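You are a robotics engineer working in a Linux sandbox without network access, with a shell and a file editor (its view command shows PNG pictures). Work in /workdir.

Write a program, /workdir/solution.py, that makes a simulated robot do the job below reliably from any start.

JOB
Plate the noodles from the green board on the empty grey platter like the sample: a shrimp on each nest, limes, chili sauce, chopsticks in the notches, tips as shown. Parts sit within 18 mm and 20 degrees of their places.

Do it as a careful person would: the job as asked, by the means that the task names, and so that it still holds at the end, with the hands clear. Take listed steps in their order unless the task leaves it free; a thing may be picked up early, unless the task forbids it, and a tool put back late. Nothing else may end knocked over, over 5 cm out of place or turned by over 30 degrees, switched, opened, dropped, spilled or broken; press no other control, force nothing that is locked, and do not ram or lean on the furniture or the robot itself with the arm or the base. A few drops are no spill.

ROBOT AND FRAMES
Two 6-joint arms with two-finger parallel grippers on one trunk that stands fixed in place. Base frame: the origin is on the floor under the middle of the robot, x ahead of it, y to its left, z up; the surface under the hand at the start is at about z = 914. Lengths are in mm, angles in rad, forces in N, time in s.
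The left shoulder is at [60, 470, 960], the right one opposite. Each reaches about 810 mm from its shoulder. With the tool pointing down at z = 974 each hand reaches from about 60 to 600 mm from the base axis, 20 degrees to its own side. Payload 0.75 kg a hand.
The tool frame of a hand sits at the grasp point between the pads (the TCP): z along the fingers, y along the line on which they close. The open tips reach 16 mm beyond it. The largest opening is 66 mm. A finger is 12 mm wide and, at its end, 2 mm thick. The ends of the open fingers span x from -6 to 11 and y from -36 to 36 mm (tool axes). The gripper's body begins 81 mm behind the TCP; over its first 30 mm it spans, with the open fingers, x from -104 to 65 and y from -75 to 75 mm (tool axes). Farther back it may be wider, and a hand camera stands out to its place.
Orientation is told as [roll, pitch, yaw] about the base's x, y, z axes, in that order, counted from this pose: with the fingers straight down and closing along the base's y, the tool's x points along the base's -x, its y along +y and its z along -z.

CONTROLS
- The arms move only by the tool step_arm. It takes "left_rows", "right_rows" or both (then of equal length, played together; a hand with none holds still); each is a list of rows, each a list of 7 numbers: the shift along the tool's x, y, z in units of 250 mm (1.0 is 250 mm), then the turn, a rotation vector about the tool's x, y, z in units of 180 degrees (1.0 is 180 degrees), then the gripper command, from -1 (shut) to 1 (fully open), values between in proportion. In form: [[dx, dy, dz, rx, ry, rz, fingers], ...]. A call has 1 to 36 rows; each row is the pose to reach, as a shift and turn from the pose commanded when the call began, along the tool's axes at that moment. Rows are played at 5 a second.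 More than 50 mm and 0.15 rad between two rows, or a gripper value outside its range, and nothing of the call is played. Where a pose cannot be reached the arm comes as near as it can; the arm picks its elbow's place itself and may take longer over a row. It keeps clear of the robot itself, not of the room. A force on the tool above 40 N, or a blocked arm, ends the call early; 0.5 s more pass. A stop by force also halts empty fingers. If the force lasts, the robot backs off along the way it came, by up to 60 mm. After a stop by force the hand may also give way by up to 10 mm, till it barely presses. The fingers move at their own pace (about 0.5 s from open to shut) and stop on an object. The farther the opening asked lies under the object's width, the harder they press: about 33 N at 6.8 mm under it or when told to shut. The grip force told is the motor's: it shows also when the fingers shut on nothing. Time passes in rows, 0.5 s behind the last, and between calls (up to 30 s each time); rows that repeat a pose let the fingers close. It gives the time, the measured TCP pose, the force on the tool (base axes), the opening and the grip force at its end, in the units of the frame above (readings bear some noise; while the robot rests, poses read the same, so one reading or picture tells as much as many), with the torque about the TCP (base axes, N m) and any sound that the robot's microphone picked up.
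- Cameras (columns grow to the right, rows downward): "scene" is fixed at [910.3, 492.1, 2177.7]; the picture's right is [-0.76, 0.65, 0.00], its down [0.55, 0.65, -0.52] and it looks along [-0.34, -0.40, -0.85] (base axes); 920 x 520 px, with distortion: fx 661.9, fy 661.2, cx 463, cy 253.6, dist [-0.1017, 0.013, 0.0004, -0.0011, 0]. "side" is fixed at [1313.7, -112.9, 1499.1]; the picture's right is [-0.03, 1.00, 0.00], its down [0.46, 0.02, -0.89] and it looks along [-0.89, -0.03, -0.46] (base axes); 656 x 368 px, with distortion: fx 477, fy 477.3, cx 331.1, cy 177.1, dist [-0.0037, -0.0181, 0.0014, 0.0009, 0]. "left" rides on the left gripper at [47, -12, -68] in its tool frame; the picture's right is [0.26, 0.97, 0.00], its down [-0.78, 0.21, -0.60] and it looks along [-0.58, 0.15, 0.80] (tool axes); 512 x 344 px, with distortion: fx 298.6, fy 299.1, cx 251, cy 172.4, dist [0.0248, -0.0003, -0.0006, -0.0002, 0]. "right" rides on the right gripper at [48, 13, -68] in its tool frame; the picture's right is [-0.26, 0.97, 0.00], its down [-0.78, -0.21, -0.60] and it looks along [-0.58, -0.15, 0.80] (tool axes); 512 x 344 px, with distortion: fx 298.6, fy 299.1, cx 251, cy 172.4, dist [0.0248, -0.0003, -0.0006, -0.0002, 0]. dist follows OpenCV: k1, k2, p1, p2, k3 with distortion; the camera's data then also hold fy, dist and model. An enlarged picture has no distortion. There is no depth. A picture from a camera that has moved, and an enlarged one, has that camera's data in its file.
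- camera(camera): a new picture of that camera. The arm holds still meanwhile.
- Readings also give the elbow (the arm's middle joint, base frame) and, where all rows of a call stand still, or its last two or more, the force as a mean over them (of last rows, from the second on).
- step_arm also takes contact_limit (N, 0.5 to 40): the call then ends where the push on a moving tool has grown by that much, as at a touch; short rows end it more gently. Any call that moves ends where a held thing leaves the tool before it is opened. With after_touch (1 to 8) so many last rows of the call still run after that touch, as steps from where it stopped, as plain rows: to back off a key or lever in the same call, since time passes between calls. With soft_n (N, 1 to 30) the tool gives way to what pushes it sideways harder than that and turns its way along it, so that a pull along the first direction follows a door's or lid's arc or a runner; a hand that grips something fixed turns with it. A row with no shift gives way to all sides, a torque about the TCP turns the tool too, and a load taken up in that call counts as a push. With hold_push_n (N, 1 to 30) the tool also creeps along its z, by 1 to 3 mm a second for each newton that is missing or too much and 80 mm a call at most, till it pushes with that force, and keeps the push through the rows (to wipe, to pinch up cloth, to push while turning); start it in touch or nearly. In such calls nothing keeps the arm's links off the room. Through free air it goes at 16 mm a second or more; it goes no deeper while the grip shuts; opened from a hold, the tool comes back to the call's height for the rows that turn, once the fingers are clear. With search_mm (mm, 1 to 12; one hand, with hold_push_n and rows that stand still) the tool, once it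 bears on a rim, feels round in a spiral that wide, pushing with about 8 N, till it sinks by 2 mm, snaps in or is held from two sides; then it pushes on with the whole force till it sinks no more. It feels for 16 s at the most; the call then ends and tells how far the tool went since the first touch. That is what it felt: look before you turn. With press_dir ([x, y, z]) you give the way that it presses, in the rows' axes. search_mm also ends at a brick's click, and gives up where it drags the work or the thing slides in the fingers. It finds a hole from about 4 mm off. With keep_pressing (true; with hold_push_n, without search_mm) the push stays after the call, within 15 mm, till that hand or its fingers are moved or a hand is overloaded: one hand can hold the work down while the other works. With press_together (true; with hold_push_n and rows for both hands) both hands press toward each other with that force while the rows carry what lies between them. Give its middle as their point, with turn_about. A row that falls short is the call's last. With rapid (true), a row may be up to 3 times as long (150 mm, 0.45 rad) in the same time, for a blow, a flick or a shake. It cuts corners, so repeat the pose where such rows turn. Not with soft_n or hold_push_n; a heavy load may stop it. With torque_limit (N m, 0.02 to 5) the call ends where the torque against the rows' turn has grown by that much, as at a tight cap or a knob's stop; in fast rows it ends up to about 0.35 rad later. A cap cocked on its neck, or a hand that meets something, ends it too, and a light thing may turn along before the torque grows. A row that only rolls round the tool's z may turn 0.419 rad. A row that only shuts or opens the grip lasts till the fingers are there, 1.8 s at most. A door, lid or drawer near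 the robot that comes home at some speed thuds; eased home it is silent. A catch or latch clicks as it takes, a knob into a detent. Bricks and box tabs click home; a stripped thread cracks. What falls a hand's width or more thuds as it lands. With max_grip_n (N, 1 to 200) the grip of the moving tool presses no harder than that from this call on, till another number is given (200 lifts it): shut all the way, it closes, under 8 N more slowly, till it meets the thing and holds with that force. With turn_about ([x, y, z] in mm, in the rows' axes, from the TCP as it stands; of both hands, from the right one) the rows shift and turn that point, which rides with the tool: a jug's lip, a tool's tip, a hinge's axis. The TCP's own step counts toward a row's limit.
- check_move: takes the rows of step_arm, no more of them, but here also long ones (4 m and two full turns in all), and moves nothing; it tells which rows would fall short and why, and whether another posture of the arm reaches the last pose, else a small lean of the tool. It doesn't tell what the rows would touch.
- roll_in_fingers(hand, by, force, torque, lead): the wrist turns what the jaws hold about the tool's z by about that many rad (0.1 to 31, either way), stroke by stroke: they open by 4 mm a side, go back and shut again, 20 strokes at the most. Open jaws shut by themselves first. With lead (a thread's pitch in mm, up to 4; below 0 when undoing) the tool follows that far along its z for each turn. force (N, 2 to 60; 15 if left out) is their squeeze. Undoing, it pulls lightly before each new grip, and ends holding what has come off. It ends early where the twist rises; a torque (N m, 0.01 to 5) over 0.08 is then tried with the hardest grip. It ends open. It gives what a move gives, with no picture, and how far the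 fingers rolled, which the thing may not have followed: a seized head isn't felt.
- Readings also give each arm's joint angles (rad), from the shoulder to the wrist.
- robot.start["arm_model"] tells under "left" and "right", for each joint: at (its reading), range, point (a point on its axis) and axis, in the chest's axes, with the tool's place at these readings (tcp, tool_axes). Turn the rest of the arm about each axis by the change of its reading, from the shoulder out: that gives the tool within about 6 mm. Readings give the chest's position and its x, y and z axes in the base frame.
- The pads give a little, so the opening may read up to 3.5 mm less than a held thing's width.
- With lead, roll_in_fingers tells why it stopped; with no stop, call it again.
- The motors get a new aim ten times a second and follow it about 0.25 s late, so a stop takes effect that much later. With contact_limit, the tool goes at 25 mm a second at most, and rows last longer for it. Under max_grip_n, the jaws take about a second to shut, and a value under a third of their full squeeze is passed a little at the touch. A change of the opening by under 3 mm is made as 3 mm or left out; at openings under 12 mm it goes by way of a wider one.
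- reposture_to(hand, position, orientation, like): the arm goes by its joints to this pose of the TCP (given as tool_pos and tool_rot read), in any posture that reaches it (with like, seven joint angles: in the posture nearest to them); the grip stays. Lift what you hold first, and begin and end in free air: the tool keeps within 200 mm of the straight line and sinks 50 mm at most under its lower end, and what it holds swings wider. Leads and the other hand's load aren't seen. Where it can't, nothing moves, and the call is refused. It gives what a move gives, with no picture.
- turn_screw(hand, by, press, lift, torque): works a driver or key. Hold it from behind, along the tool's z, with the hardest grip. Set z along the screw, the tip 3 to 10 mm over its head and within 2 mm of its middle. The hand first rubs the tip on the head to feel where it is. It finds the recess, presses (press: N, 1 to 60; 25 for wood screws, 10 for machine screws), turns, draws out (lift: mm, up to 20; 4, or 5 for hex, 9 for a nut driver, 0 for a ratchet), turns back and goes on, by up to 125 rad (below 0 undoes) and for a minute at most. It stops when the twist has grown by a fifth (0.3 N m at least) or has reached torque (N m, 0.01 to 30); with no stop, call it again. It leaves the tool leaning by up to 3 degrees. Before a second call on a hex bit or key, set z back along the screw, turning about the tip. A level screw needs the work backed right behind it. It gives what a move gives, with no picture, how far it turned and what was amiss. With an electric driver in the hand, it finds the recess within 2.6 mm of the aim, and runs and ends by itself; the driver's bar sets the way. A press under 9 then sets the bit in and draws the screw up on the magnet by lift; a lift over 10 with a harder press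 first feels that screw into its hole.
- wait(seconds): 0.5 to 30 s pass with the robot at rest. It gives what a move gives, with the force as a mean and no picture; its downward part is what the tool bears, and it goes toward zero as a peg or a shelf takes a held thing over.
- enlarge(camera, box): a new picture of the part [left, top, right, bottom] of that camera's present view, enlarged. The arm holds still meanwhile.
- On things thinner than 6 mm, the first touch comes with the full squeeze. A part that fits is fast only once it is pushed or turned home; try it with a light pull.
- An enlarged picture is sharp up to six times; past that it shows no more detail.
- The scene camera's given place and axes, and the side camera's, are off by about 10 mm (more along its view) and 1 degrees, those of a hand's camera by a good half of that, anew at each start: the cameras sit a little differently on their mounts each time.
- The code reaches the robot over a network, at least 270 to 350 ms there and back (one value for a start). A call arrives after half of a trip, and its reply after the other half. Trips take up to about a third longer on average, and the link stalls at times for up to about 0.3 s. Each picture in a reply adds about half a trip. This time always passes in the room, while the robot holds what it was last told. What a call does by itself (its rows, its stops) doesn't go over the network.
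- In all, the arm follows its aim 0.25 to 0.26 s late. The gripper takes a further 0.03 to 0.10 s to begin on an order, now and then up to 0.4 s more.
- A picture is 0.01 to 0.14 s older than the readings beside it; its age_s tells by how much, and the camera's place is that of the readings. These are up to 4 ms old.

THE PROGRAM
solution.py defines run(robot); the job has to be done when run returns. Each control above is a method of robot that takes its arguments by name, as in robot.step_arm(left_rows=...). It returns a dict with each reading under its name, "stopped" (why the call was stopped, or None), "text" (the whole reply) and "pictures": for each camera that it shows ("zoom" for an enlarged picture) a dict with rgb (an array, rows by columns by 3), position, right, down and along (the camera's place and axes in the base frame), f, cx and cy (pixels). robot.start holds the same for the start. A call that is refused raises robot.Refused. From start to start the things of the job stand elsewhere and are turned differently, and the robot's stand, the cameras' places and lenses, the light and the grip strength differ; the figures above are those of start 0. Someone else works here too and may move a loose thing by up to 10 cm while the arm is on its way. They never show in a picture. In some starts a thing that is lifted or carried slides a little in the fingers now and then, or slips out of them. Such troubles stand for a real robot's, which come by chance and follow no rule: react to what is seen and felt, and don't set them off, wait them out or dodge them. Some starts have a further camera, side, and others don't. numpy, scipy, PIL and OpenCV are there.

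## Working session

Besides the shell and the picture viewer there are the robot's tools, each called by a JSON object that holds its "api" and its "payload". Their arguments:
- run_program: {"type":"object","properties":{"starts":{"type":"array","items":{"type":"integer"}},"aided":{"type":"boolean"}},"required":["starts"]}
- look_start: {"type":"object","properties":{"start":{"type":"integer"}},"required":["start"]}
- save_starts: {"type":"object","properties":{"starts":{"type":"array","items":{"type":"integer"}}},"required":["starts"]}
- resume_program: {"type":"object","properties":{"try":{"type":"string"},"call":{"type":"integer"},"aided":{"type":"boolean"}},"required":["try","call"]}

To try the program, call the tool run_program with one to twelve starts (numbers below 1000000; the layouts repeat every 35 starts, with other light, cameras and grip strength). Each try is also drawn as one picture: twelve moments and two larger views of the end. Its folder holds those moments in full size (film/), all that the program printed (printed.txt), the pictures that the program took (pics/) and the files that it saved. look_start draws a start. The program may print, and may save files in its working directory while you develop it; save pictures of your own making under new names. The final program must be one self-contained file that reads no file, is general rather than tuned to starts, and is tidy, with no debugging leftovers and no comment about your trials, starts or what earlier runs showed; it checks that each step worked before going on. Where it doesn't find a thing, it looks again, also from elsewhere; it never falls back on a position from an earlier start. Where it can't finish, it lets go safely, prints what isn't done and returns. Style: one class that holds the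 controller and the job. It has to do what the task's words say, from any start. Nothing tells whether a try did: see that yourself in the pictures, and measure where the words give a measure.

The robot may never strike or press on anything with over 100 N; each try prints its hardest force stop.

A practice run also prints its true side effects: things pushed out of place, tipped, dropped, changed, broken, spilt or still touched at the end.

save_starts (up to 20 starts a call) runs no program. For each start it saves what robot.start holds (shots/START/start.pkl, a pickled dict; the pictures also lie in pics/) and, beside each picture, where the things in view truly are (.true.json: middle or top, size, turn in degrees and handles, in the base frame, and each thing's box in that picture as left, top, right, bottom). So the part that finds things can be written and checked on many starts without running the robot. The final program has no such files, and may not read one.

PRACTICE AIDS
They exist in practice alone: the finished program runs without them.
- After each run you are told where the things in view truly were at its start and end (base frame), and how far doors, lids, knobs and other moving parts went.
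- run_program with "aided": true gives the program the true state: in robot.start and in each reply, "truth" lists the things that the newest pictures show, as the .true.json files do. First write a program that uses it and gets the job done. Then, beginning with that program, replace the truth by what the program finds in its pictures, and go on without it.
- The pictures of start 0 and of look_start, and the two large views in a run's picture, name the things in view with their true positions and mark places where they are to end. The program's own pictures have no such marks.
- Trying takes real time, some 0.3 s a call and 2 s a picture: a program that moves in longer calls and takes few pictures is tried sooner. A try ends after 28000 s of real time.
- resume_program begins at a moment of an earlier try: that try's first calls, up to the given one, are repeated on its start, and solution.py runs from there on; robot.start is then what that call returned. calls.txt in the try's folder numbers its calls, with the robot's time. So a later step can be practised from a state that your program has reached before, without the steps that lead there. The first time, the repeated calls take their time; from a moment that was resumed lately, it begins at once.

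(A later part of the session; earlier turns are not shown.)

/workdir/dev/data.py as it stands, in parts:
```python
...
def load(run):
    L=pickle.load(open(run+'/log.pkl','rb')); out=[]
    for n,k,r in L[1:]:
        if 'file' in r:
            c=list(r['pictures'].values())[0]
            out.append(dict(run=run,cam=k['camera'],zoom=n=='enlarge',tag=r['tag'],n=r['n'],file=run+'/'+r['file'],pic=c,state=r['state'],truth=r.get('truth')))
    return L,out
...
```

```bash
cd /workdir; cat src/c_plan.py src/d_move.py
```

```text
    # -------------------------------------------------------------------------------------- planning

    def obstacles(self, things):
        """Height maps of the trays and these things: with a tight margin, with an easy one, and for travel."""
        return Record(**{name: with_things(self.wider_ground[margin], things, margin) + np.float32(1.2)
                         for name, margin in (('tight', 2), ('easy', 6), ('far', 14))})

    def strain(self, hand, tools, openings, widths, obstacles):
        """The cost of tool poses: infinite out of reach or in collision, else low where upright and roomy."""
        joints = self.joints_for(hand, tools)
        possible = ((joints > JOINT_RANGE[0]) & (joints < JOINT_RANGE[1])).all(-1) & (lean(tools) > np.pi - 1)
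        costs, tools, joints = np.full(possible.shape, np.inf), tools[possible], joints[possible]
        if len(tools):
            openings, widths = (np.broadcast_to(values, possible.shape)[possible] for values in (openings, widths))
            fingers = np.concatenate([fingers_at(tools, openings), fingers_at(tools, widths, FINGER_POINTS[:6])], 1)
            tight, easy, body, far = ((points[..., 2] - height_at(heights, points)).min(-1) for points, heights in (
                (fingers, obstacles.tight), (fingers, obstacles.easy),
                (transform(tools, BODY_POINTS), obstacles.easy), (transform(tools, BODY_POINTS), obstacles.far)))
            cost = ((np.pi - lean(tools)) / 0.6) ** 2 + 4 * np.maximum(0.8 - joints[:, 2], 0) + (joints[:, 5] / 5) ** 2
            costs[possible] = np.where((tight > 0) & (body > 5), cost + (easy < 0) + (far < 15), np.inf)
        return costs

    def holds(self, hand, kind, placed, turns, obstacles, which=slice(None)):
        """For a part at these poses, each grip's cost and tool pose, with the best of the turns."""
        grips = GRIPS[kind]
        tools = (placed[..., None, :, :] @ turns.poses)[..., None, :, :] @ grips.tools[which]
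        costs = self.strain(hand, tools, grips.openings[which], grips.widths[which], obstacles) + turns.costs[:, None]
        return costs.min(-2), np.take_along_axis(tools, costs.argmin(-2)[..., None, :, None, None], -4)[..., 0, :, :, :]

    def pick_costs(self, hand, thing):
        others = self.obstacles([other for other in self.things if other is not thing])
        costs, tools = self.holds(hand, thing.kind, thing.pose, ANY_TURN if KINDS[thing.kind].round else NO_TURN, others)
        return costs + GRIPS[thing.kind].costs, tools

    def put_costs(self, hand, kind, goal, things):
        return self.holds(hand, kind, goal, LEEWAY[kind], self.obstacles(things))[0]

    def free_spots(self, kind, others):
        """Poses between the arms at which a part can be set down for a while, and their costs."""
        shape, spots = KINDS[kind].shape, grid(np.arange(300, 561, 15), np.arange(-210, 211, 15), (0,))
        distance = np.max([np.linalg.norm((spots - shoulder(hand))[:, :2], axis=1) for hand in SIDE], 0)
        angles = np.radians([0] if KINDS[kind].round else range(0, 360, 20))
        poses, base = pose(about(Z, angles), spots[:, None]), shape.points[shape.normals[:, 2] < -0.5]
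        feet = transform(poses, base[::len(base) // 30])
        level = height_at(self.wider_ground[6], feet).max(-1)
        borne = (height_at(-grown(-self.ground, 6), feet) == level[..., None]).mean(-1)
        free = height_at(with_things(np.zeros_like(self.ground), others, 20), feet).max(-1) == 0
        poses[..., 2, 3] = level - shape.skin[:, 2].min()
        costs = np.where(free & (borne > 0.75) & (feet[..., 0] > 262).all(-1), 4 * (1 - borne) + 0.6 * (level == COUNTER), np.inf)
        order, chosen = np.argsort(costs.min(1) + distance / 40), []
        for k in order[np.isfinite(costs.min(1)[order])]:
            if len(chosen) < 16 and all(np.linalg.norm(spots[k] - spots[other]) > 25 for other in chosen):
                chosen.append(k)
        usable = np.isfinite(costs[chosen])
        return poses[chosen][usable], costs[chosen][usable]

    def by_spots(self, hand, kind, costs, spots, obstacles):
        """For each spot, the least cost of a move between it and the pose that these grip costs are for."""
        costs = np.where(GRIPS[kind].clears_floor, costs, np.inf)
        order = np.argsort(costs)
        firsts = np.sort(np.unique(GRIPS[kind].families[order], return_index=True)[1])
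        which = order[firsts][np.isfinite(costs[order[firsts]])][:30]
        if not len(which) or not len(spots):
            return np.full(len(spots), np.inf)
        turns = ANY_TURN if KINDS[kind].round else NO_TURN
        return (self.holds(hand, kind, spots, turns, obstacles, which)[0] + costs[which]).min(-1)

    def route(self, thing, goal):
        """The best next move toward a goal: straight there, or to a free spot from which another grip gets there."""
        kind, others = thing.kind, [other for other in self.things if other is not thing]
        picks = {hand: self.pick_costs(hand, thing)[0] for hand in SIDE}
        puts = {hand: self.put_costs(hand, kind, goal, others) for hand in SIDE}
        moves = [Record(cost=(picks[hand] + puts[hand]).min(), hand=hand, goal=goal) for hand in SIDE]
        if min(move.cost for move in moves) > RELAY_COST:
            obstacles = self.obstacles(others)
            spots, costs = self.free_spots(kind, others)
            costs = costs + np.min([self.by_spots(hand, kind, puts[hand] + GRIPS[kind].costs, spots, obstacles)
                                    for hand in SIDE], 0)
            for hand in SIDE if len(spots) else ():
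                total = costs + self.by_spots(hand, kind, picks[hand], spots, obstacles)
                moves.append(Record(cost=total.min() + RELAY_COST, hand=hand, goal=spots[total.argmin()]))
        move = min(moves, key=lambda move: move.cost)
        move.thing, move.final = thing, move.goal is goal
        return move

    def choose_grip(self, move, near=None):
        """The best grip for a move, if possible close to a tool pose that was chosen before."""
        thing = move.thing
        costs, tools = self.pick_costs(move.hand, thing)
        costs = costs + self.put_costs(move.hand, thing.kind, move.goal, [t for t in self.things if t is not thing])
        if near is not None:
            costs = costs + np.minimum(2 * np.linalg.norm(difference(near, tools)[:, 3:], axis=1), 1)
        k, grips = costs.argmin(), GRIPS[thing.kind]
        return Record(tool=tools[k], width=grips.widths[k], opening=grips.openings[k]) if np.isfinite(costs[k]) else None

    def places(self):
        """The sample's places on the empty platter, each with the thing that fills it, if any."""
        places = []
        for kind, x, y, degrees in SAMPLE:
            place = Record(kind=kind, pose=self.tray('platter') @ pose(about(Z, np.radians(degrees)), (x, y, 0)), ready=True)
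            if kind == 'shrimp':
                nest = next(other.thing for other in places if np.linalg.norm((other.pose - place.pose)[:2, 3]) < 5)
                place.ready = nest is not None
                place.pose[:2, 3] = nest.pose[:2, 3] if nest else place.pose[:2, 3]
            place.pose = lowered(KINDS[kind].shape, place.pose, self.support(kind) if place.ready else self.ground + 30)
            place.thing = next((thing for thing in self.things if self.fills(thing, place)), None)
            places.append(place)
        return places

    @staticmethod
    def fills(thing, place):
        if thing.kind != place.kind or not place.ready:
            return False
        offset = inverse(place.pose) @ thing.pose
        if thing.kind == 'stick':
            ends = transform(offset, np.outer((-1, 1), 82 * Y))
            return np.abs(ends[:, 0]).max() < 4 and offset[1, 1] > 0 and abs(offset[1, 3]) < 11
        turned = 0 if KINDS[thing.kind].round else abs(heading(offset))
        return np.linalg.norm(offset[:3, 3]) < 11 and turned < np.radians(14) and lean(offset) < 0.3

    def ease(self, place, things):
        return min((self.put_costs(hand, place.kind, place.pose, things) + GRIPS[place.kind].costs).min() for hand in SIDE)

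    def next_move(self, places):
        """Follow the task's order, but put off a place whose part would be badly in the way of a later one."""
        done = [place.thing for place in places if place.thing]
        empty = [place for place in places if not place.thing]
        costs = [self.ease(place, done) for place in empty]
        kinds = list(dict.fromkeys(place.kind for place in empty))
        queue = [place for _, place in sorted(zip(costs, empty), key=lambda pair: (kinds.index(pair[1].kind), -pair[0]))]
        for strict in (True, False):
            for place in queue:
                added = [place] + [other for other in empty if not other.ready and
                                   np.linalg.norm((other.pose - place.pose)[:2, 3]) < 5]
                if not place.ready or strict and any(
                        self.ease(other, done + added) > cost + 2.5 for other, cost in zip(empty, costs)
                        if 5 < np.linalg.norm((other.pose - place.pose)[:2, 3]) < 170):
                    continue
                loose = [thing for thing in self.things if thing.kind == place.kind and not any(thing is t for t in done)]
                moves = [self.route(thing, place.pose) for thing in loose if self.is_free(place, thing)]
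                move = min(moves, key=lambda move: move.cost + move.thing.failures, default=None)
                if move and np.isfinite(move.cost):
                    return move
        return None

    def is_free(self, place, thing):
        """Whether nothing but this thing lies on a place."""
        points = transform(place.pose, KINDS[place.kind].shape.skin)
        heights = with_things(np.zeros_like(self.ground), [other for other in self.things if other is not thing])
        return (height_at(heights, points) < points[:, 2] + 4).all()

    # -------------------------------------------------------------------------------------- moving

    def within_reach(self, hand, tools):
        """The poses, drawn toward the shoulder as far as the arm's length asks."""
        wrist = wrist_of(hand, tools) - self.state[SLOT[hand, 'base']]
        room = np.sqrt(STRETCH ** 2 - wrist[..., 2:] ** 2) / np.linalg.norm(wrist[..., :2], axis=-1, keepdims=True)
        return shifted(tools, np.minimum(room - 1, 0) * wrist * (1, 1, 0))

    def play(self, hand, aims, **limits):
        """Command these joint angles, one in each row. Gives whether all were played."""
        for first in range(0, len(aims), 36):
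            steps = difference(tool_of(hand, self.aim[hand]), tool_of(hand, np.array(aims[first:first + 36])))
            rows = np.c_[steps / np.repeat((250, np.pi), 3), np.full(len(steps), self.grip[hand])]
            self.readings = self.robot.step_arm(**{hand + '_rows': rows.tolist()}, **limits)
            self.aim[hand] = aims[first + len(steps) - 1]
            if self.readings['stopped']:
                self.aim[hand], self.unsure[hand] = joints_of(hand, self.read_tool(hand)), 2
                return False
        return True

    def move(self, hand, waypoints, pace, **limits):
        """Lead the tool on straight lines through true poses, at a pace in mm a row. Gives whether it was not stopped.

        Each joint's aim is set ahead by its sag and its friction. What is left of an error corrects the next aims.
        """
        path, aims = [], [self.aim[hand]]
        for start, end in zip([self.tool(hand), *waypoints], waypoints):
            step = difference(start, end)
            count = int(max(np.linalg.norm(step[:3]) / pace, np.linalg.norm(step[3:]) / min(pace / 200, 0.13))) + 1
            path.extend(start @ twist(np.outer(np.arange(1, count + 1) / count, step)))
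        joints = joints_of(hand, self.read_tool(hand))
        lead = self.aim[hand] + slack(hand, joints)[0] - joints
        for wanted in self.joints_for(hand, self.within_reach(hand, np.array(path))):
            sag, band = slack(hand, wanted)
            moving = np.abs(wanted - joints) > 4e-4
            lead = np.where(moving, np.sign(wanted - joints) * band, np.clip(lead, -band, band))
            joints = np.where(moving, wanted, joints)
            step = difference(tool_of(hand, aims[-1]), tool_of(hand, joints - sag + lead))
            count = int(max(np.linalg.norm(step[:3]) / 46, np.linalg.norm(step[3:]) / 0.14)) + 1
            aims.extend(np.linspace(aims[-1], joints - sag + lead, count + 1)[1:])
        if not self.play(hand, aims[1:], **limits):
            return False
        error = joints_of(hand, self.read_tool(hand)) - joints
        self.aim[hand] = self.aim[hand] + (error if self.unsure[hand] else np.clip(0.5 * error, -0.003, 0.003))
        self.unsure[hand] = max(self.unsure[hand] - 1, 0)
        return True

    def settle(self, hand, target, pace, tolerance):
        """Go to the target and correct what is left of an error. Gives whether the tool got there."""
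        for attempt in range(3):
            if not self.move(hand, [target], pace):
                return False
            error = np.linalg.norm(self.tool(hand)[:3, 3] - self.within_reach(hand, target)[:3, 3])
            if error < tolerance:
                break
        return error < 3.5

    def set_fingers(self, hand, opening, **limits):
        self.grip[hand] = 2 * opening / OPEN - 1
        self.play(hand, [self.aim[hand]] * 2, **limits)
        return self.readings[hand + '_gripper_width']

    def headroom(self, hand, tools, heights):
        """How far the hand and its load are above the height map at these poses."""
        opening = max(self.readings[hand + '_gripper_width'], (self.grip[hand] + 1) * OPEN / 2)
        points = [fingers_at(tools, opening), transform(tools, BODY_POINTS)]
        if self.held:
            points.append(transform(tools @ self.held.in_hand, KINDS[self.held.kind].shape.skin))
        points = np.concatenate(points, -2)
        return (points[..., 2] - height_at(heights, points)).min(-1)

    def travel(self, hand, target, pace=36):
        """Rise as far as things on the way ask, swing over by the joints and come down on the target."""
        start = self.tool(hand)
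        ends = joints_of(hand, np.array([start, self.within_reach(hand, target)]))
        swing = np.linalg.norm(target[:3, 3] - start[:3, 3]) / pace + np.abs(ends[1] - ends[0]).max() / 0.2
        arc = tool_of(hand, np.linspace(*ends, int(swing) + 2))
        needed = arc[:, 2, 3] + 10 - self.headroom(hand, arc, self.obstacles(self.things).far)
        arc[:, 2, 3] = max(start[2, 3], target[2, 3], needed.max())
        easy_start = shifted(start, min(8, arc[0, 2, 3] - start[2, 3]) * Z)
        easy_end = shifted(target, min(10, arc[0, 2, 3] - target[2, 3]) * Z)
        return self.move(hand, [easy_start, *arc, easy_end, target], pace)

    def park(self, hand):
        """Take an empty hand out of the scene camera's view and out of the other arm's way."""
        target = pose(about(Z, -0.9 * SIDE[hand]) @ DOWN, (250, -700 * SIDE[hand], 1140))
        for attempt in range(3):
            if np.linalg.norm(self.tool(hand)[:3, 3] - target[:3, 3]) > 40:
                self.travel(hand, target, 42)
```

```bash
cd /workdir; cat src/e_job.py dev/harness.py dev/viz.py dev/k1.py
```

```text
    # -------------------------------------------------------------------------------------- looking

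    def zoom_on(self, name, margin):
        """An enlarged view of a tray, the things nearest to it and a margin."""
        corners = transform(self.tray(name), grid(*np.outer(TRAY_SIZE[name], (-0.5, 0.5)), (20,)))
        points = np.vstack([corners, *(thing.pose[:3, 3] for thing in self.things if self.nearest_tray(thing) == name)])
        return self.picture('scene', (points[:, None] + margin * np.array([X, -X, Y, -Y])).reshape(-1, 3))

    def view_pose(self, hand, spot, roll, tilt):
        """A pose from which the hand's camera sees a spot on the counter."""
        bearing = np.arctan2(*(spot[:2] - shoulder(hand)[:2])[::-1])
        axes = about(Z, bearing) @ about(Y, -tilt) @ DOWN @ about(Z, roll)
        sight = axes @ unit(np.array([-0.4, 0, 1]))
        return self.within_reach(hand, pose(axes, np.append(spot[:2], COUNTER) + 150 * sight / sight[2]))

    def calibrate(self):
        """Find the trays, and fit the cameras and the arms to their outlines in views from all sides."""
        self.grip = dict.fromkeys(SIDE, 1.0)
        for hand in SIDE:
            self.park(hand)
            if not any(self.fit_fingers(self.picture(hand), (14, 10, 8, 6, 4, 2, 1, 0.7)) for attempt in range(3)):
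                return False
        if not self.find_trays(self.picture('scene'), TRAYS):
            return False
        views = [self.zoom_on(name, 70) for name in TRAYS]
        for hand, name in (('left', 'board'), ('right', 'platter')):
            for roll, tilt, along in ((-2.3, 0.5, 90), (-1.4, 0, -90), (-0.5, 0.3, 60), (0.4, 0, -60), (1.3, 0.5, 90),
                                      (2.2, 0.1, -90), (0.8, 0.6, None)):
                spot = (transform(self.tray(name), along * X[None])[0] if along else
                        (self.tray('board')[:3, 3] + self.tray('platter')[:3, 3]) / 2)
                self.travel(hand, self.view_pose(hand, spot, roll * SIDE[hand], tilt), 42)
                views.append(self.picture(hand))
            self.park(hand)
        wrong = self.fit_trays(views, (25, 25, 20, 15, 12, 10, 8, 6, 5, 4, 3, 3, 2, 2, 1.5))
        self.spread *= 6
        self.orient_board(views[1])
        self.weigh_notches(views[0])
        return len(wrong) < 6 and not any(sight.view.name == 'scene' for sight in wrong)

    def missing(self):
        known = [thing.kind for thing in self.things + [self.held] * bool(self.held)]
        return [name for name, kind in KINDS.items() if known.count(name) < kind.count]

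    def survey(self):
        """Bring all knowledge up to date from the scene camera, with both arms out of its way."""
        for hand in SIDE:
            self.park(hand)
        for margin in (50, 140):
            for name in TRAYS:
                self.observe(self.zoom_on(name, margin))
            if not self.missing():
                return

    def look(self, hand):
        view = self.picture(hand)
        if self.held:
            self.check_held(view)
        self.observe(view)
        return view

    def check_held(self, view):
        """Measure how the part sits between the fingers."""
        thing, tool = self.held, view.pose @ inverse(self.eye(view.name, self.state))
        expected, back = tool @ thing.in_hand, inverse(view.pose)
        evidence = evidence_for(view, thing.kind, view.hidden)
        area = agreement(view, thing.kind, evidence, back @ expected)[1] * (1 - NEUTRAL)

        def judge(poses):
            change = difference(thing.in_hand, inverse(tool) @ poses)
            doubt = 0.006 * np.linalg.norm(change * (1, 1, 1, 20, 20, 20), axis=-1)
            return poses, agreement(view, thing.kind, evidence, back @ poses)[0] / area - doubt
        play = KINDS[thing.kind].play + (0, 0, 5, 0, 0, 0)
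        thing.pose, thing.spread = climb(judge, expected[None], 0.6 * play, 10, self.rng)[0], POSE_SPREAD
        self.polish(view, thing, view.hidden)
        thing.match = self.quality(view, thing, view.hidden)[1]
        thing.in_hand = inverse(tool) @ thing.pose

    # -------------------------------------------------------------------------------------- the job

    def pick(self, move):
        """Take a thing, after a look from just above it. Gives whether it is in the hand."""
        hand, thing, grip = move.hand, move.thing, self.choose_grip(move)
        for attempt in range(4):
            before = grip
            self.grip[hand] = 2 * grip.opening / OPEN - 1
            self.travel(hand, grip.tool @ pose(position=-48 * Z))
            self.look(hand)
            if not any(other is thing for other in self.things):
                return False
            grip = self.choose_grip(move, before.tool)
            if grip is None:
                return False
            change = difference(before.tool, grip.tool)
            if np.linalg.norm(change[:3]) < 8 and np.linalg.norm(change[3:]) < 0.25 and grip.opening < before.opening + 2:
                break
        else:
            return False
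        above = grip.tool @ pose(position=-36 * Z)
        if self.move(hand, [above], 8) and self.settle(hand, grip.tool, 6, 1.5):
            width = self.set_fingers(hand, 0, max_grip_n=GRIP_FORCE[thing.kind])
            if abs(width - grip.width + 1) < 0.1 * grip.width + 4:
                self.things = [other for other in self.things if other is not thing]
                self.held, thing.in_hand = thing, inverse(self.tool(hand)) @ thing.pose
                return True
            self.set_fingers(hand, grip.opening)
        self.move(hand, [self.tool(hand) @ pose(position=-45 * Z)], 10)
        return False

    def put_pose(self, hand, goals):
        """The best tool pose that sets the held part down on one of these goals, or None."""
        thing, width = self.held, self.readings[hand + '_gripper_width']
        turns, drops = LEEWAY[thing.kind], np.array([0, 1, 2, 3.5, 5])
        tools = shifted((goals[:, None] @ turns.poses @ inverse(thing.in_hand))[..., None, :, :], np.outer(drops, Z))
        costs = self.strain(hand, tools, min(width + 12, OPEN), width, self.obstacles(self.things))
        costs = costs + turns.costs[:, None] + 0.7 * drops
        return tools.reshape(-1, 4, 4)[costs.argmin()] if np.isfinite(costs).any() else None

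    def put(self, move):
        """Carry the held part to its goal, check its seat in the fingers there, and set it down."""
        hand, thing = move.hand, self.held
        origin, tool = self.tool(hand), self.put_pose(hand, move.goal[None])
        for attempt in range(3):
            tool = origin if tool is None else tool
            if not self.travel(hand, shifted(tool, 14 * Z), 24):
                break
            self.look(hand)
            before, tool = tool, self.put_pose(hand, move.goal[None])
            if tool is not None and np.linalg.norm(difference(before, tool) * (1, 1, 1, 40, 40, 40)) < 14:
                break
        if self.readings[hand + '_gripper_width'] > 3:
            tool = origin if tool is None else tool
            if self.settle(hand, shifted(tool, 7 * Z), 6, 1.5):
                self.move(hand, [shifted(tool, -0.7 * Z)], 3)
            thing.pose, thing.spread = self.tool(hand) @ thing.in_hand, POSE_SPREAD
            self.things.append(thing)
        self.held = None
        self.set_fingers(hand, min(self.readings[hand + '_gripper_width'] + 12, OPEN))
        self.move(hand, [self.tool(hand) @ pose(position=-12 * Z), self.tool(hand) @ pose(position=-50 * Z)], 10)
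        self.look(hand)

    def work(self):
        """Gives the places that are still empty at the end."""
        self.map_ground()
        if not any(self.calibrate() for attempt in range(2)):
            return self.places()
        if self.notch_vote < 0:
            self.state[SLOT['platter']][2] += np.pi
            self.map_ground()
        for attempt in range(45):
            self.survey()
            places = self.places()
            move = self.next_move(places)
            if move is None:
                break
            if self.pick(move):
                self.put(move)
            else:
                move.thing.failures += 1
        return [place for place in places if not place.thing]


def run(robot):
    empty = Plater(robot).work()
    print('Not done: ' + ', '.join(place.kind for place in empty) if empty else 'All parts are plated.')
"""development wrapper: logs everything, the controller itself never sees the truth"""
import pickle,time,traceback,sys
from sol import *
import sol,viz
np.set_printoptions(linewidth=220,suppress=True,precision=1)
NAME={'noodle nest':'nest','jumbo shrimp':'shrimp','lime wedge':'lime','chili sauce dish':'dish','red chopstick':'stick'}
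class Log:
    def __init__(s,robot):
        s.r=robot; s.start=robot.start; s.Refused=robot.Refused; s.n=0; s.truth=robot.start.get('truth'); s.f=open('log.pkl','wb'); pickle.dump(('start',{},robot.start),s.f); s.t0=time.time()
    def __getattr__(s,name):
        def f(**k):
            r=getattr(s.r,name)(**k); s.n+=1; q=dict(r); q['pictures']={}
            for c,p in r.get('pictures',{}).items():
                q['pictures'][c]=dict(p,rgb=cv2.imencode('.png',p['rgb'])[1]); s.truth=r.get('truth')
            pickle.dump((name,k,q),s.f); s.f.flush(); return r
        return f
OUT=None
def say(*a):
    global OUT
    OUT=OUT or open('dbg.txt','w'); print(*a,file=OUT,flush=True)
class Dbg(Plater):
    mv=None
    def play(s,hand,aims,**k):
        s.mv=s.mv or open('moves.pkl','wb'); s.played=aims; return super().play(hand,aims,**k)
    def tag(s): return f"[{s.robot.n} {s.readings['t']:.0f}s]"
    def move(s,hand,w,pace,**k):
        q0=joints_of(hand,s.read_tool(hand)); a0=s.aim[hand]; s.played=[]; ok=super().move(hand,w,pace,**k); pickle.dump(dict(hand=hand,q0=q0,a0=a0,aims=np.array(s.played),a1=s.aim[hand],q1=joints_of(hand,s.read_tool(hand)),ok=ok,pace=pace,held=s.held and s.held.kind,n=s.robot.n),s.mv); s.mv.flush(); T=s.within_reach(hand,w[-1]); M=s.tool(hand)
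        say(s.tag(),'   move',hand[0],pace,'to',T[:3,3],'err',M[:3,3]-T[:3,3],f'{np.degrees(np.linalg.norm(difference(T,M)[3:])):.1f}','F',s.readings[hand+'_contact_force'],'w',s.readings[hand+'_gripper_width'],s.readings[hand+'_finger_force'],s.readings['stopped'] or '',s.readings.get('sound') or s.readings.get('sounds') or ''); return ok
    def set_fingers(s,hand,o,**k):
        w=super().set_fingers(hand,o,**k); say(s.tag(),'   fingers',round(o,1),'->',w,s.readings[hand+'_finger_force'],s.readings['stopped'] or ''); return w
    def cmp(s,t):
        T=[x for x in s.robot.truth or [] if NAME.get(x['name'])==t.kind]
        if not T: return ''
        G=s.gauge(); p=transform(G,t.pose[None,:3,3])[0]; x=min(T,key=lambda x:np.linalg.norm(p-x['centre']))
        return f"err {p-x['centre']} yaw {0 if KINDS[t.kind].round else np.degrees(wrapped(np.arctan2(t.pose[1,0],t.pose[0,0])+heading(G)-np.radians(x['yaw']))):.0f} tilt {np.degrees(lean(t.pose)):.0f}/{x['tilt']}"
    def gauge(s):
        s.tt=getattr(s,'tt',{})
        for x in (s.robot.start.get('truth') or [])*(not s.tt)+(s.robot.truth or []): s.tt[x['name']]=np.array(x['centre'],float)
        try: A=np.array([s.tt['oblong platter'],s.tt['garnish board']])[:,:2]
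        except KeyError: return np.eye(4)
        B=np.array([s.tray('platter')[:2,3],s.tray('board')[:2,3]]); a=np.arctan2(*(A[1]-A[0])[::-1])-np.arctan2(*(B[1]-B[0])[::-1]); R=about(Z,a)
        return pose(R,np.append(A.mean(0),0)-R@np.append(B.mean(0),0))
    def observe(s,view,*a):
        old={id(t):(t,t.pose.copy()) for t in s.things}; w=super().observe(view,*a); o=[]
        for t in s.things:
            if id(t) not in old: o.append(f'\n        NEW {t.kind} {t.pose[:3,3]} m{t.match:.2f} e{t.edge:.2f} {s.cmp(t)}')
            else:
                d=difference(old.pop(id(t))[1],t.pose); d[5]*=not KINDS[t.kind].round
                if np.linalg.norm(d[:3])>2.5 or np.linalg.norm(d[3:])>.15 or t is getattr(s,'focus',None) and view.name!='scene': o.append(f'\n        upd {t.kind} {t.pose[:3,3]} by {np.linalg.norm(d[:3]):.1f}/{np.degrees(np.linalg.norm(d[3:])):.0f} m{t.match:.2f} e{t.edge:.2f} {s.cmp(t)}')
        for t,p in old.values(): o.append(f'\n        LOST {t.kind} {p[:3,3]} m{t.match:.2f}')
        say(s.tag(),'  see',view.name,' '.join(f'{x.name[0]}{x.share*10:.0f}' for x in s.sights if x.share==x.share),'WRONG'*len(w),*o)
        cv2.imwrite(f'v{s.robot.n:03d}.jpg',viz.draw(s,view),[1,85]); return w
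    def check_held(s,view):
        old=s.held.in_hand; super().check_held(view); d=difference(old,s.held.in_hand); say(s.tag(),'  held',s.held.kind,'shift(tool)',s.held.in_hand[:3,3]-old[:3,3],'turn',np.degrees(old[:3,:3]@d[3:]),f'm{s.held.match:.2f} e{s.held.edge:.2f}',s.cmp(s.held))
    def calibrate(s):
        ok=super().calibrate(); G=s.gauge(); say(s.tag(),'calibrated',ok,'vote',round(s.notch_vote,1),' '.join(f'{x.name[0]}{x.share*10:.0f}' for x in s.sights if x.share==x.share),'gauge',G[:2,3],*[np.degrees(s.state[SLOT[h,'joints']]) for h in SIDE]); return ok
    def next_move(s,places):
        t0=time.time(); m=super().next_move(places); say(s.tag(),'PLACES',''.join('x' if p.thing else '-' for p in places),'missing',s.missing(),f'real {time.time()-s.robot.t0:.0f}s')
        if m: s.focus=m.thing; say(s.tag(),'MOVE',m.thing.kind,m.hand,'final' if m.final else 'relay',f'cost {m.cost:.1f}',m.thing.pose[:3,3],f'lean {np.degrees(lean(m.thing.pose)):.0f}','->',m.goal[:3,3],s.cmp(m.thing))
        return m
    def choose_grip(s,m,near=None):
        g=super().choose_grip(m,near); say(s.tag(),'  grip',g and f'w{g.width} tilt {180-np.degrees(lean(g.tool)):.0f} at {g.tool[:3,3]}'); return g
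    def pick(s,m):
        ok=super().pick(m)
        if not ok: say(s.tag(),'PICK FAILED')
        return ok
def run(robot,cls=Dbg):
    try:
        P=cls(Log(robot)); e=P.work(); print('empty:',[p.kind for p in e or []]); say('END',[p.kind for p in e or []])
    except Exception: say(traceback.format_exc()); print(traceback.format_exc()[-600:])
from sol import *
def rgb(view):
    return np.clip(np.exp(np.dstack([2*view.colour[...,2]-view.colour[...,1],2*view.colour[...,2],2*view.colour[...,2]+view.colour[...,0]]))*[105,148,182],0,255).astype(np.uint8)
def draw(P,view,extra=(),trays=True):
    im=rgb(view)
    for sh,T in [(KINDS[t.kind].shape,t.pose) for t in P.things+[P.held]*bool(P.held)+list(extra)]+[(TRAYS[n],P.tray(n)) for n in TRAYS if trays]:
        pl=inverse(view.pose)@T; X,n=outline(view,sh,pl,view.hidden,3)
        for u in project(view,transform(pl,X)): cv2.circle(im,tuple(np.round(u*8).astype(int)),5,(255,0,255),-1,cv2.LINE_AA,3)
    return im
# kinematic dry run of the planner on the true layouts
import sys,time,pickle,json; t0=time.time()
from sol import *
np.set_printoptions(linewidth=220,suppress=True,precision=1)
NAME={'noodle nest':'nest','jumbo shrimp':'shrimp','lime wedge':'lime','chili sauce dish':'dish','red chopstick':'stick'}
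def layout(s):
    P=Plater(Record(start=pickle.load(open(f'/workdir/shots/{s}/start.pkl','rb')))); T={}
    for c in('scene','side','left','right'):
        try: L=json.load(open(f'/workdir/shots/{s}/pics/000_{c}.true.json'))['things']
        except FileNotFoundError: continue
        for t in L: T[t['name'],tuple(t['centre'])]=t
    T=list(T.values())
    for n,k in(('oblong platter','platter'),('garnish board','board')):
        t=[t for t in T if t['name']==n][0]; P.state[SLOT[k]]=*t['centre'][:2],np.radians(t['yaw'])
    P.map_ground()
    for t in T:
        if t['name'] in NAME:
            k=NAME[t['name']]; sh=KINDS[k].shape; tilt=t['tilt'] if t['tilt']<90 else abs(t['tilt']-120); R=about(Z,np.radians(t['yaw']+180*(t['tilt']>=90)))
            az=np.linspace(0,2*np.pi,72); C=pose(turn(np.radians(tilt)*np.c_[np.cos(az),np.sin(az),0*az])@R,t['centre']); C=lowered(sh,C,P.ground)
            P.things.append(Record(kind=k,pose=C[C[:,2,3].argmin()],failures=0))
    return P
if __name__=='__main__':
 print('import',time.time()-t0,{k:len(g.costs) for k,g in GRIPS.items()})
 for s in map(int,sys.argv[1:]):
    try: P=layout(s)
    except IndexError: print(s,'no truth'); continue
    t0=time.time(); o=[]
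    for r in range(30):
        pl=P.places()
        if all(p.thing for p in pl): break
        m=P.next_move(pl)
        if not m: o.append('STUCK '+str([p.kind for p in pl if not p.thing])); break
        g=P.choose_grip(m); th=m.thing; G=inverse(th.pose)@g.tool; tools=m.goal@(ANY_TURN if KINDS[th.kind].round else LEEWAY[th.kind]).poses@G
        c=P.strain(m.hand,tools,g.opening,g.width,P.obstacles([t for t in P.things if t is not th]))
        o.append(f"{th.kind[:2]}{m.hand[0].upper()}{'' if m.final else '>'}{m.cost:.0f}[{180-np.degrees(lean(g.tool)):.0f},{180-np.degrees(lean(tools[c.argmin()])):.0f}{'' if th.kind not in('shrimp','lime') else ',w%.0f'%g.width}]"); th.pose=m.goal
    print(s,len(P.things),r,f'{time.time()-t0:.0f}s',' '.join(o),flush=True)
```

```bash
cd /workdir/runs/010_start0; ls | head -80; sed -n 70,82p calls.txt | cut -c1-300; grep -n "" dbg.txt | sed -n '/\[7[0-9] /,/\[8[5-9] /p' | cut -c1-220 | head -50
```

```text
calls.txt
dbg.txt
film
film.png
log.pkl
moves.pkl
pics
printed.txt
solution.py
v040.jpg
v041.jpg
v043.jpg
v048.jpg
v053.jpg
v055.jpg
v056.jpg
v059.jpg
v061.jpg
v066.jpg
v071.jpg
v073.jpg
v074.jpg
v076.jpg
v087.jpg
v088.jpg
v090.jpg
v098.jpg
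v099.jpg
v101.jpg
v108.jpg
v109.jpg
v111.jpg
v113.jpg
v120.jpg
v125.jpg
v128.jpg
v129.jpg
v131.jpg
v138.jpg
v143.jpg
v145.jpg
v146.jpg
v149.jpg
v154.jpg
v161.jpg
70 198.7 s step_arm
71 199.0 s camera
72 206.4 s step_arm
73 206.8 s enlarge
74 207.8 s enlarge
75 215.1 s step_arm
76 215.4 s camera
77 216.9 s step_arm
78 218.2 s step_arm
79 219.3 s step_arm
80 223.1 s step_arm
81 224.3 s step_arm
82 225.7 s step_arm
78:[70 199s]    move r 10 to [ 503.2 -135.9  989.4] err [-0.5 -0.  -1.6] 0.0 F [-0.1, 0.3, -3.4] w 65.8 0.0  
79:[71 199s]   see right p9  
80:        upd nest [ 507.5 -135.2  934.1] by 1.1/1 m0.93 e0.98 err [ 0.4 -0.3 -0.9] yaw 0 tilt 0/0
81:[72 206s]    move r 42 to [ 250. -700. 1140.] err [1.7 1.6 2.7] 0.3 F [3.3, -3.1, 3.4] w 65.8 0.0  
82:[73 206s]   see scene p10 b10 
83:[74 206s]   see scene p9 b10 
84:[74 206s] PLACES x---------- missing [] real 194s
85:[74 206s] MOVE nest left final cost 2.0 [519.6 302.8 939.1] lean 1 -> [ 363.5 -105.9  934. ] err [1.  1.6 0.1] yaw 0 tilt 1/0
86:[74 206s]   grip w57.0 tilt 24 at [523.8 307.4 944.2]
87:[75 215s]    move l 36 to [537.3 321.3 988.1] err [-45.7 199.1 155.3] 12.1 F [-6.2, -2.0, -4.1] w 65.8 0.0  
88:[76 215s]   see left   
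89:        upd nest [519.6 302.8 939.1] by 0.0/0 m0.95 e0.98 err [1.  1.6 0.1] yaw 0 tilt 1/0
90:[76 215s]   grip w57.0 tilt 24 at [523.8 307.4 944.2]
91:[78 218s]    move l 8 to [533.9 317.9 977.1] err [-34.9 191.3 151.4] 11.1 F [6.2, 1.8, 3.9] w 65.8 0.1  
92:[80 223s]    move l 6 to [523.8 307.4 944.2] err [ -7.4 154.5 137.9] 9.2 F [5.6, 1.0, 2.6] w 65.8 0.0  
93:[82 226s]    move l 6 to [523.8 307.4 944.2] err [ -8.  191.8 172.7] 11.5 F [9.5, 1.8, 4.4] w 65.8 0.1  
94:[84 230s]    move l 6 to [523.8 307.4 944.2] err [  5.5 144.5 135.3] 9.6 F [8.7, 0.7, 3.7] w 65.8 0.1  
95:[85 231s]    move l 10 to [ 517.5  462.3 1122.5] err [12.  20.9 -1.4] 3.2 F [-6.4, -1.2, -4.4] w 65.8 0.1  
```

```bash
cd /workdir; cat > dev/lg.py <<'E'
import pickle,sys
import numpy as np
def stream(f):
    f=open(f,'rb'); o=[]
    while True:
        try: o.append(pickle.load(f))
        except (EOFError,pickle.UnpicklingError): return o
if __name__=='__main__':
    L=stream(sys.argv[1]+'/log.pkl')
    for n in map(int,sys.argv[2:]):
        name,k,r=L[n]; print(n,name,{a:(len(b) if isinstance(b,list) else b) for a,b in k.items()}); print(r['text'][:1500])
E
python dev/lg.py runs/010_start0 74 75 76
```

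```text
74 enlarge {'camera': 'scene', 'box': 4}
2.21 times; it has an f, cx and cy of its own
75 step_arm {'left_rows': 28}
t: 215.1
left_tool_pos: [492.6, 516.5, 1142.5]
left_tool_rot: [-0.087, 0.239, 0.838]
left_contact_force: [-6.2, -2.0, -4.1]
left_ft_torque: [0.04, -0.14, 0.04]
left_gripper_width: 65.8
left_finger_force: 0.0
left_joint angles: [-0.204, 0.499, 0.0, 0.581, 0.26, 2.187, 0.78]
left_elbow: [251.9, 509.9, 1195.0]
left hand out of reach, approached as far as the arm can: row 15 (row 15: joint 5 at its end (1 is at the shoulder); short by 9.0 mm and 0.017 rad)
right_tool_pos: [250.3, -697.2, 1141.6]
right_tool_rot: [-0.007, 0.005, -0.897]
right_contact_force: [2.3, -2.4, 0.7]
right_ft_torque: [-0.13, -0.03, -0.03]
right_gripper_width: 65.8
right_finger_force: 0.0
right_joint angles: [-0.869, -0.173, 0.0, 1.487, -0.007, 1.833, 0.026]
right_elbow: [65.0, -476.0, 1266.1]
left joints allow a turn about the tool's z of: [3.84, -2.269]
chest position: [0.2, 0.2, 960.0]
chest axes: [[1.0, 0.0, 0.0], [0.0, 1.0, 0.0], [0.0, 0.0, 1.0]]
76 camera {'camera': 'left'}
taken
```

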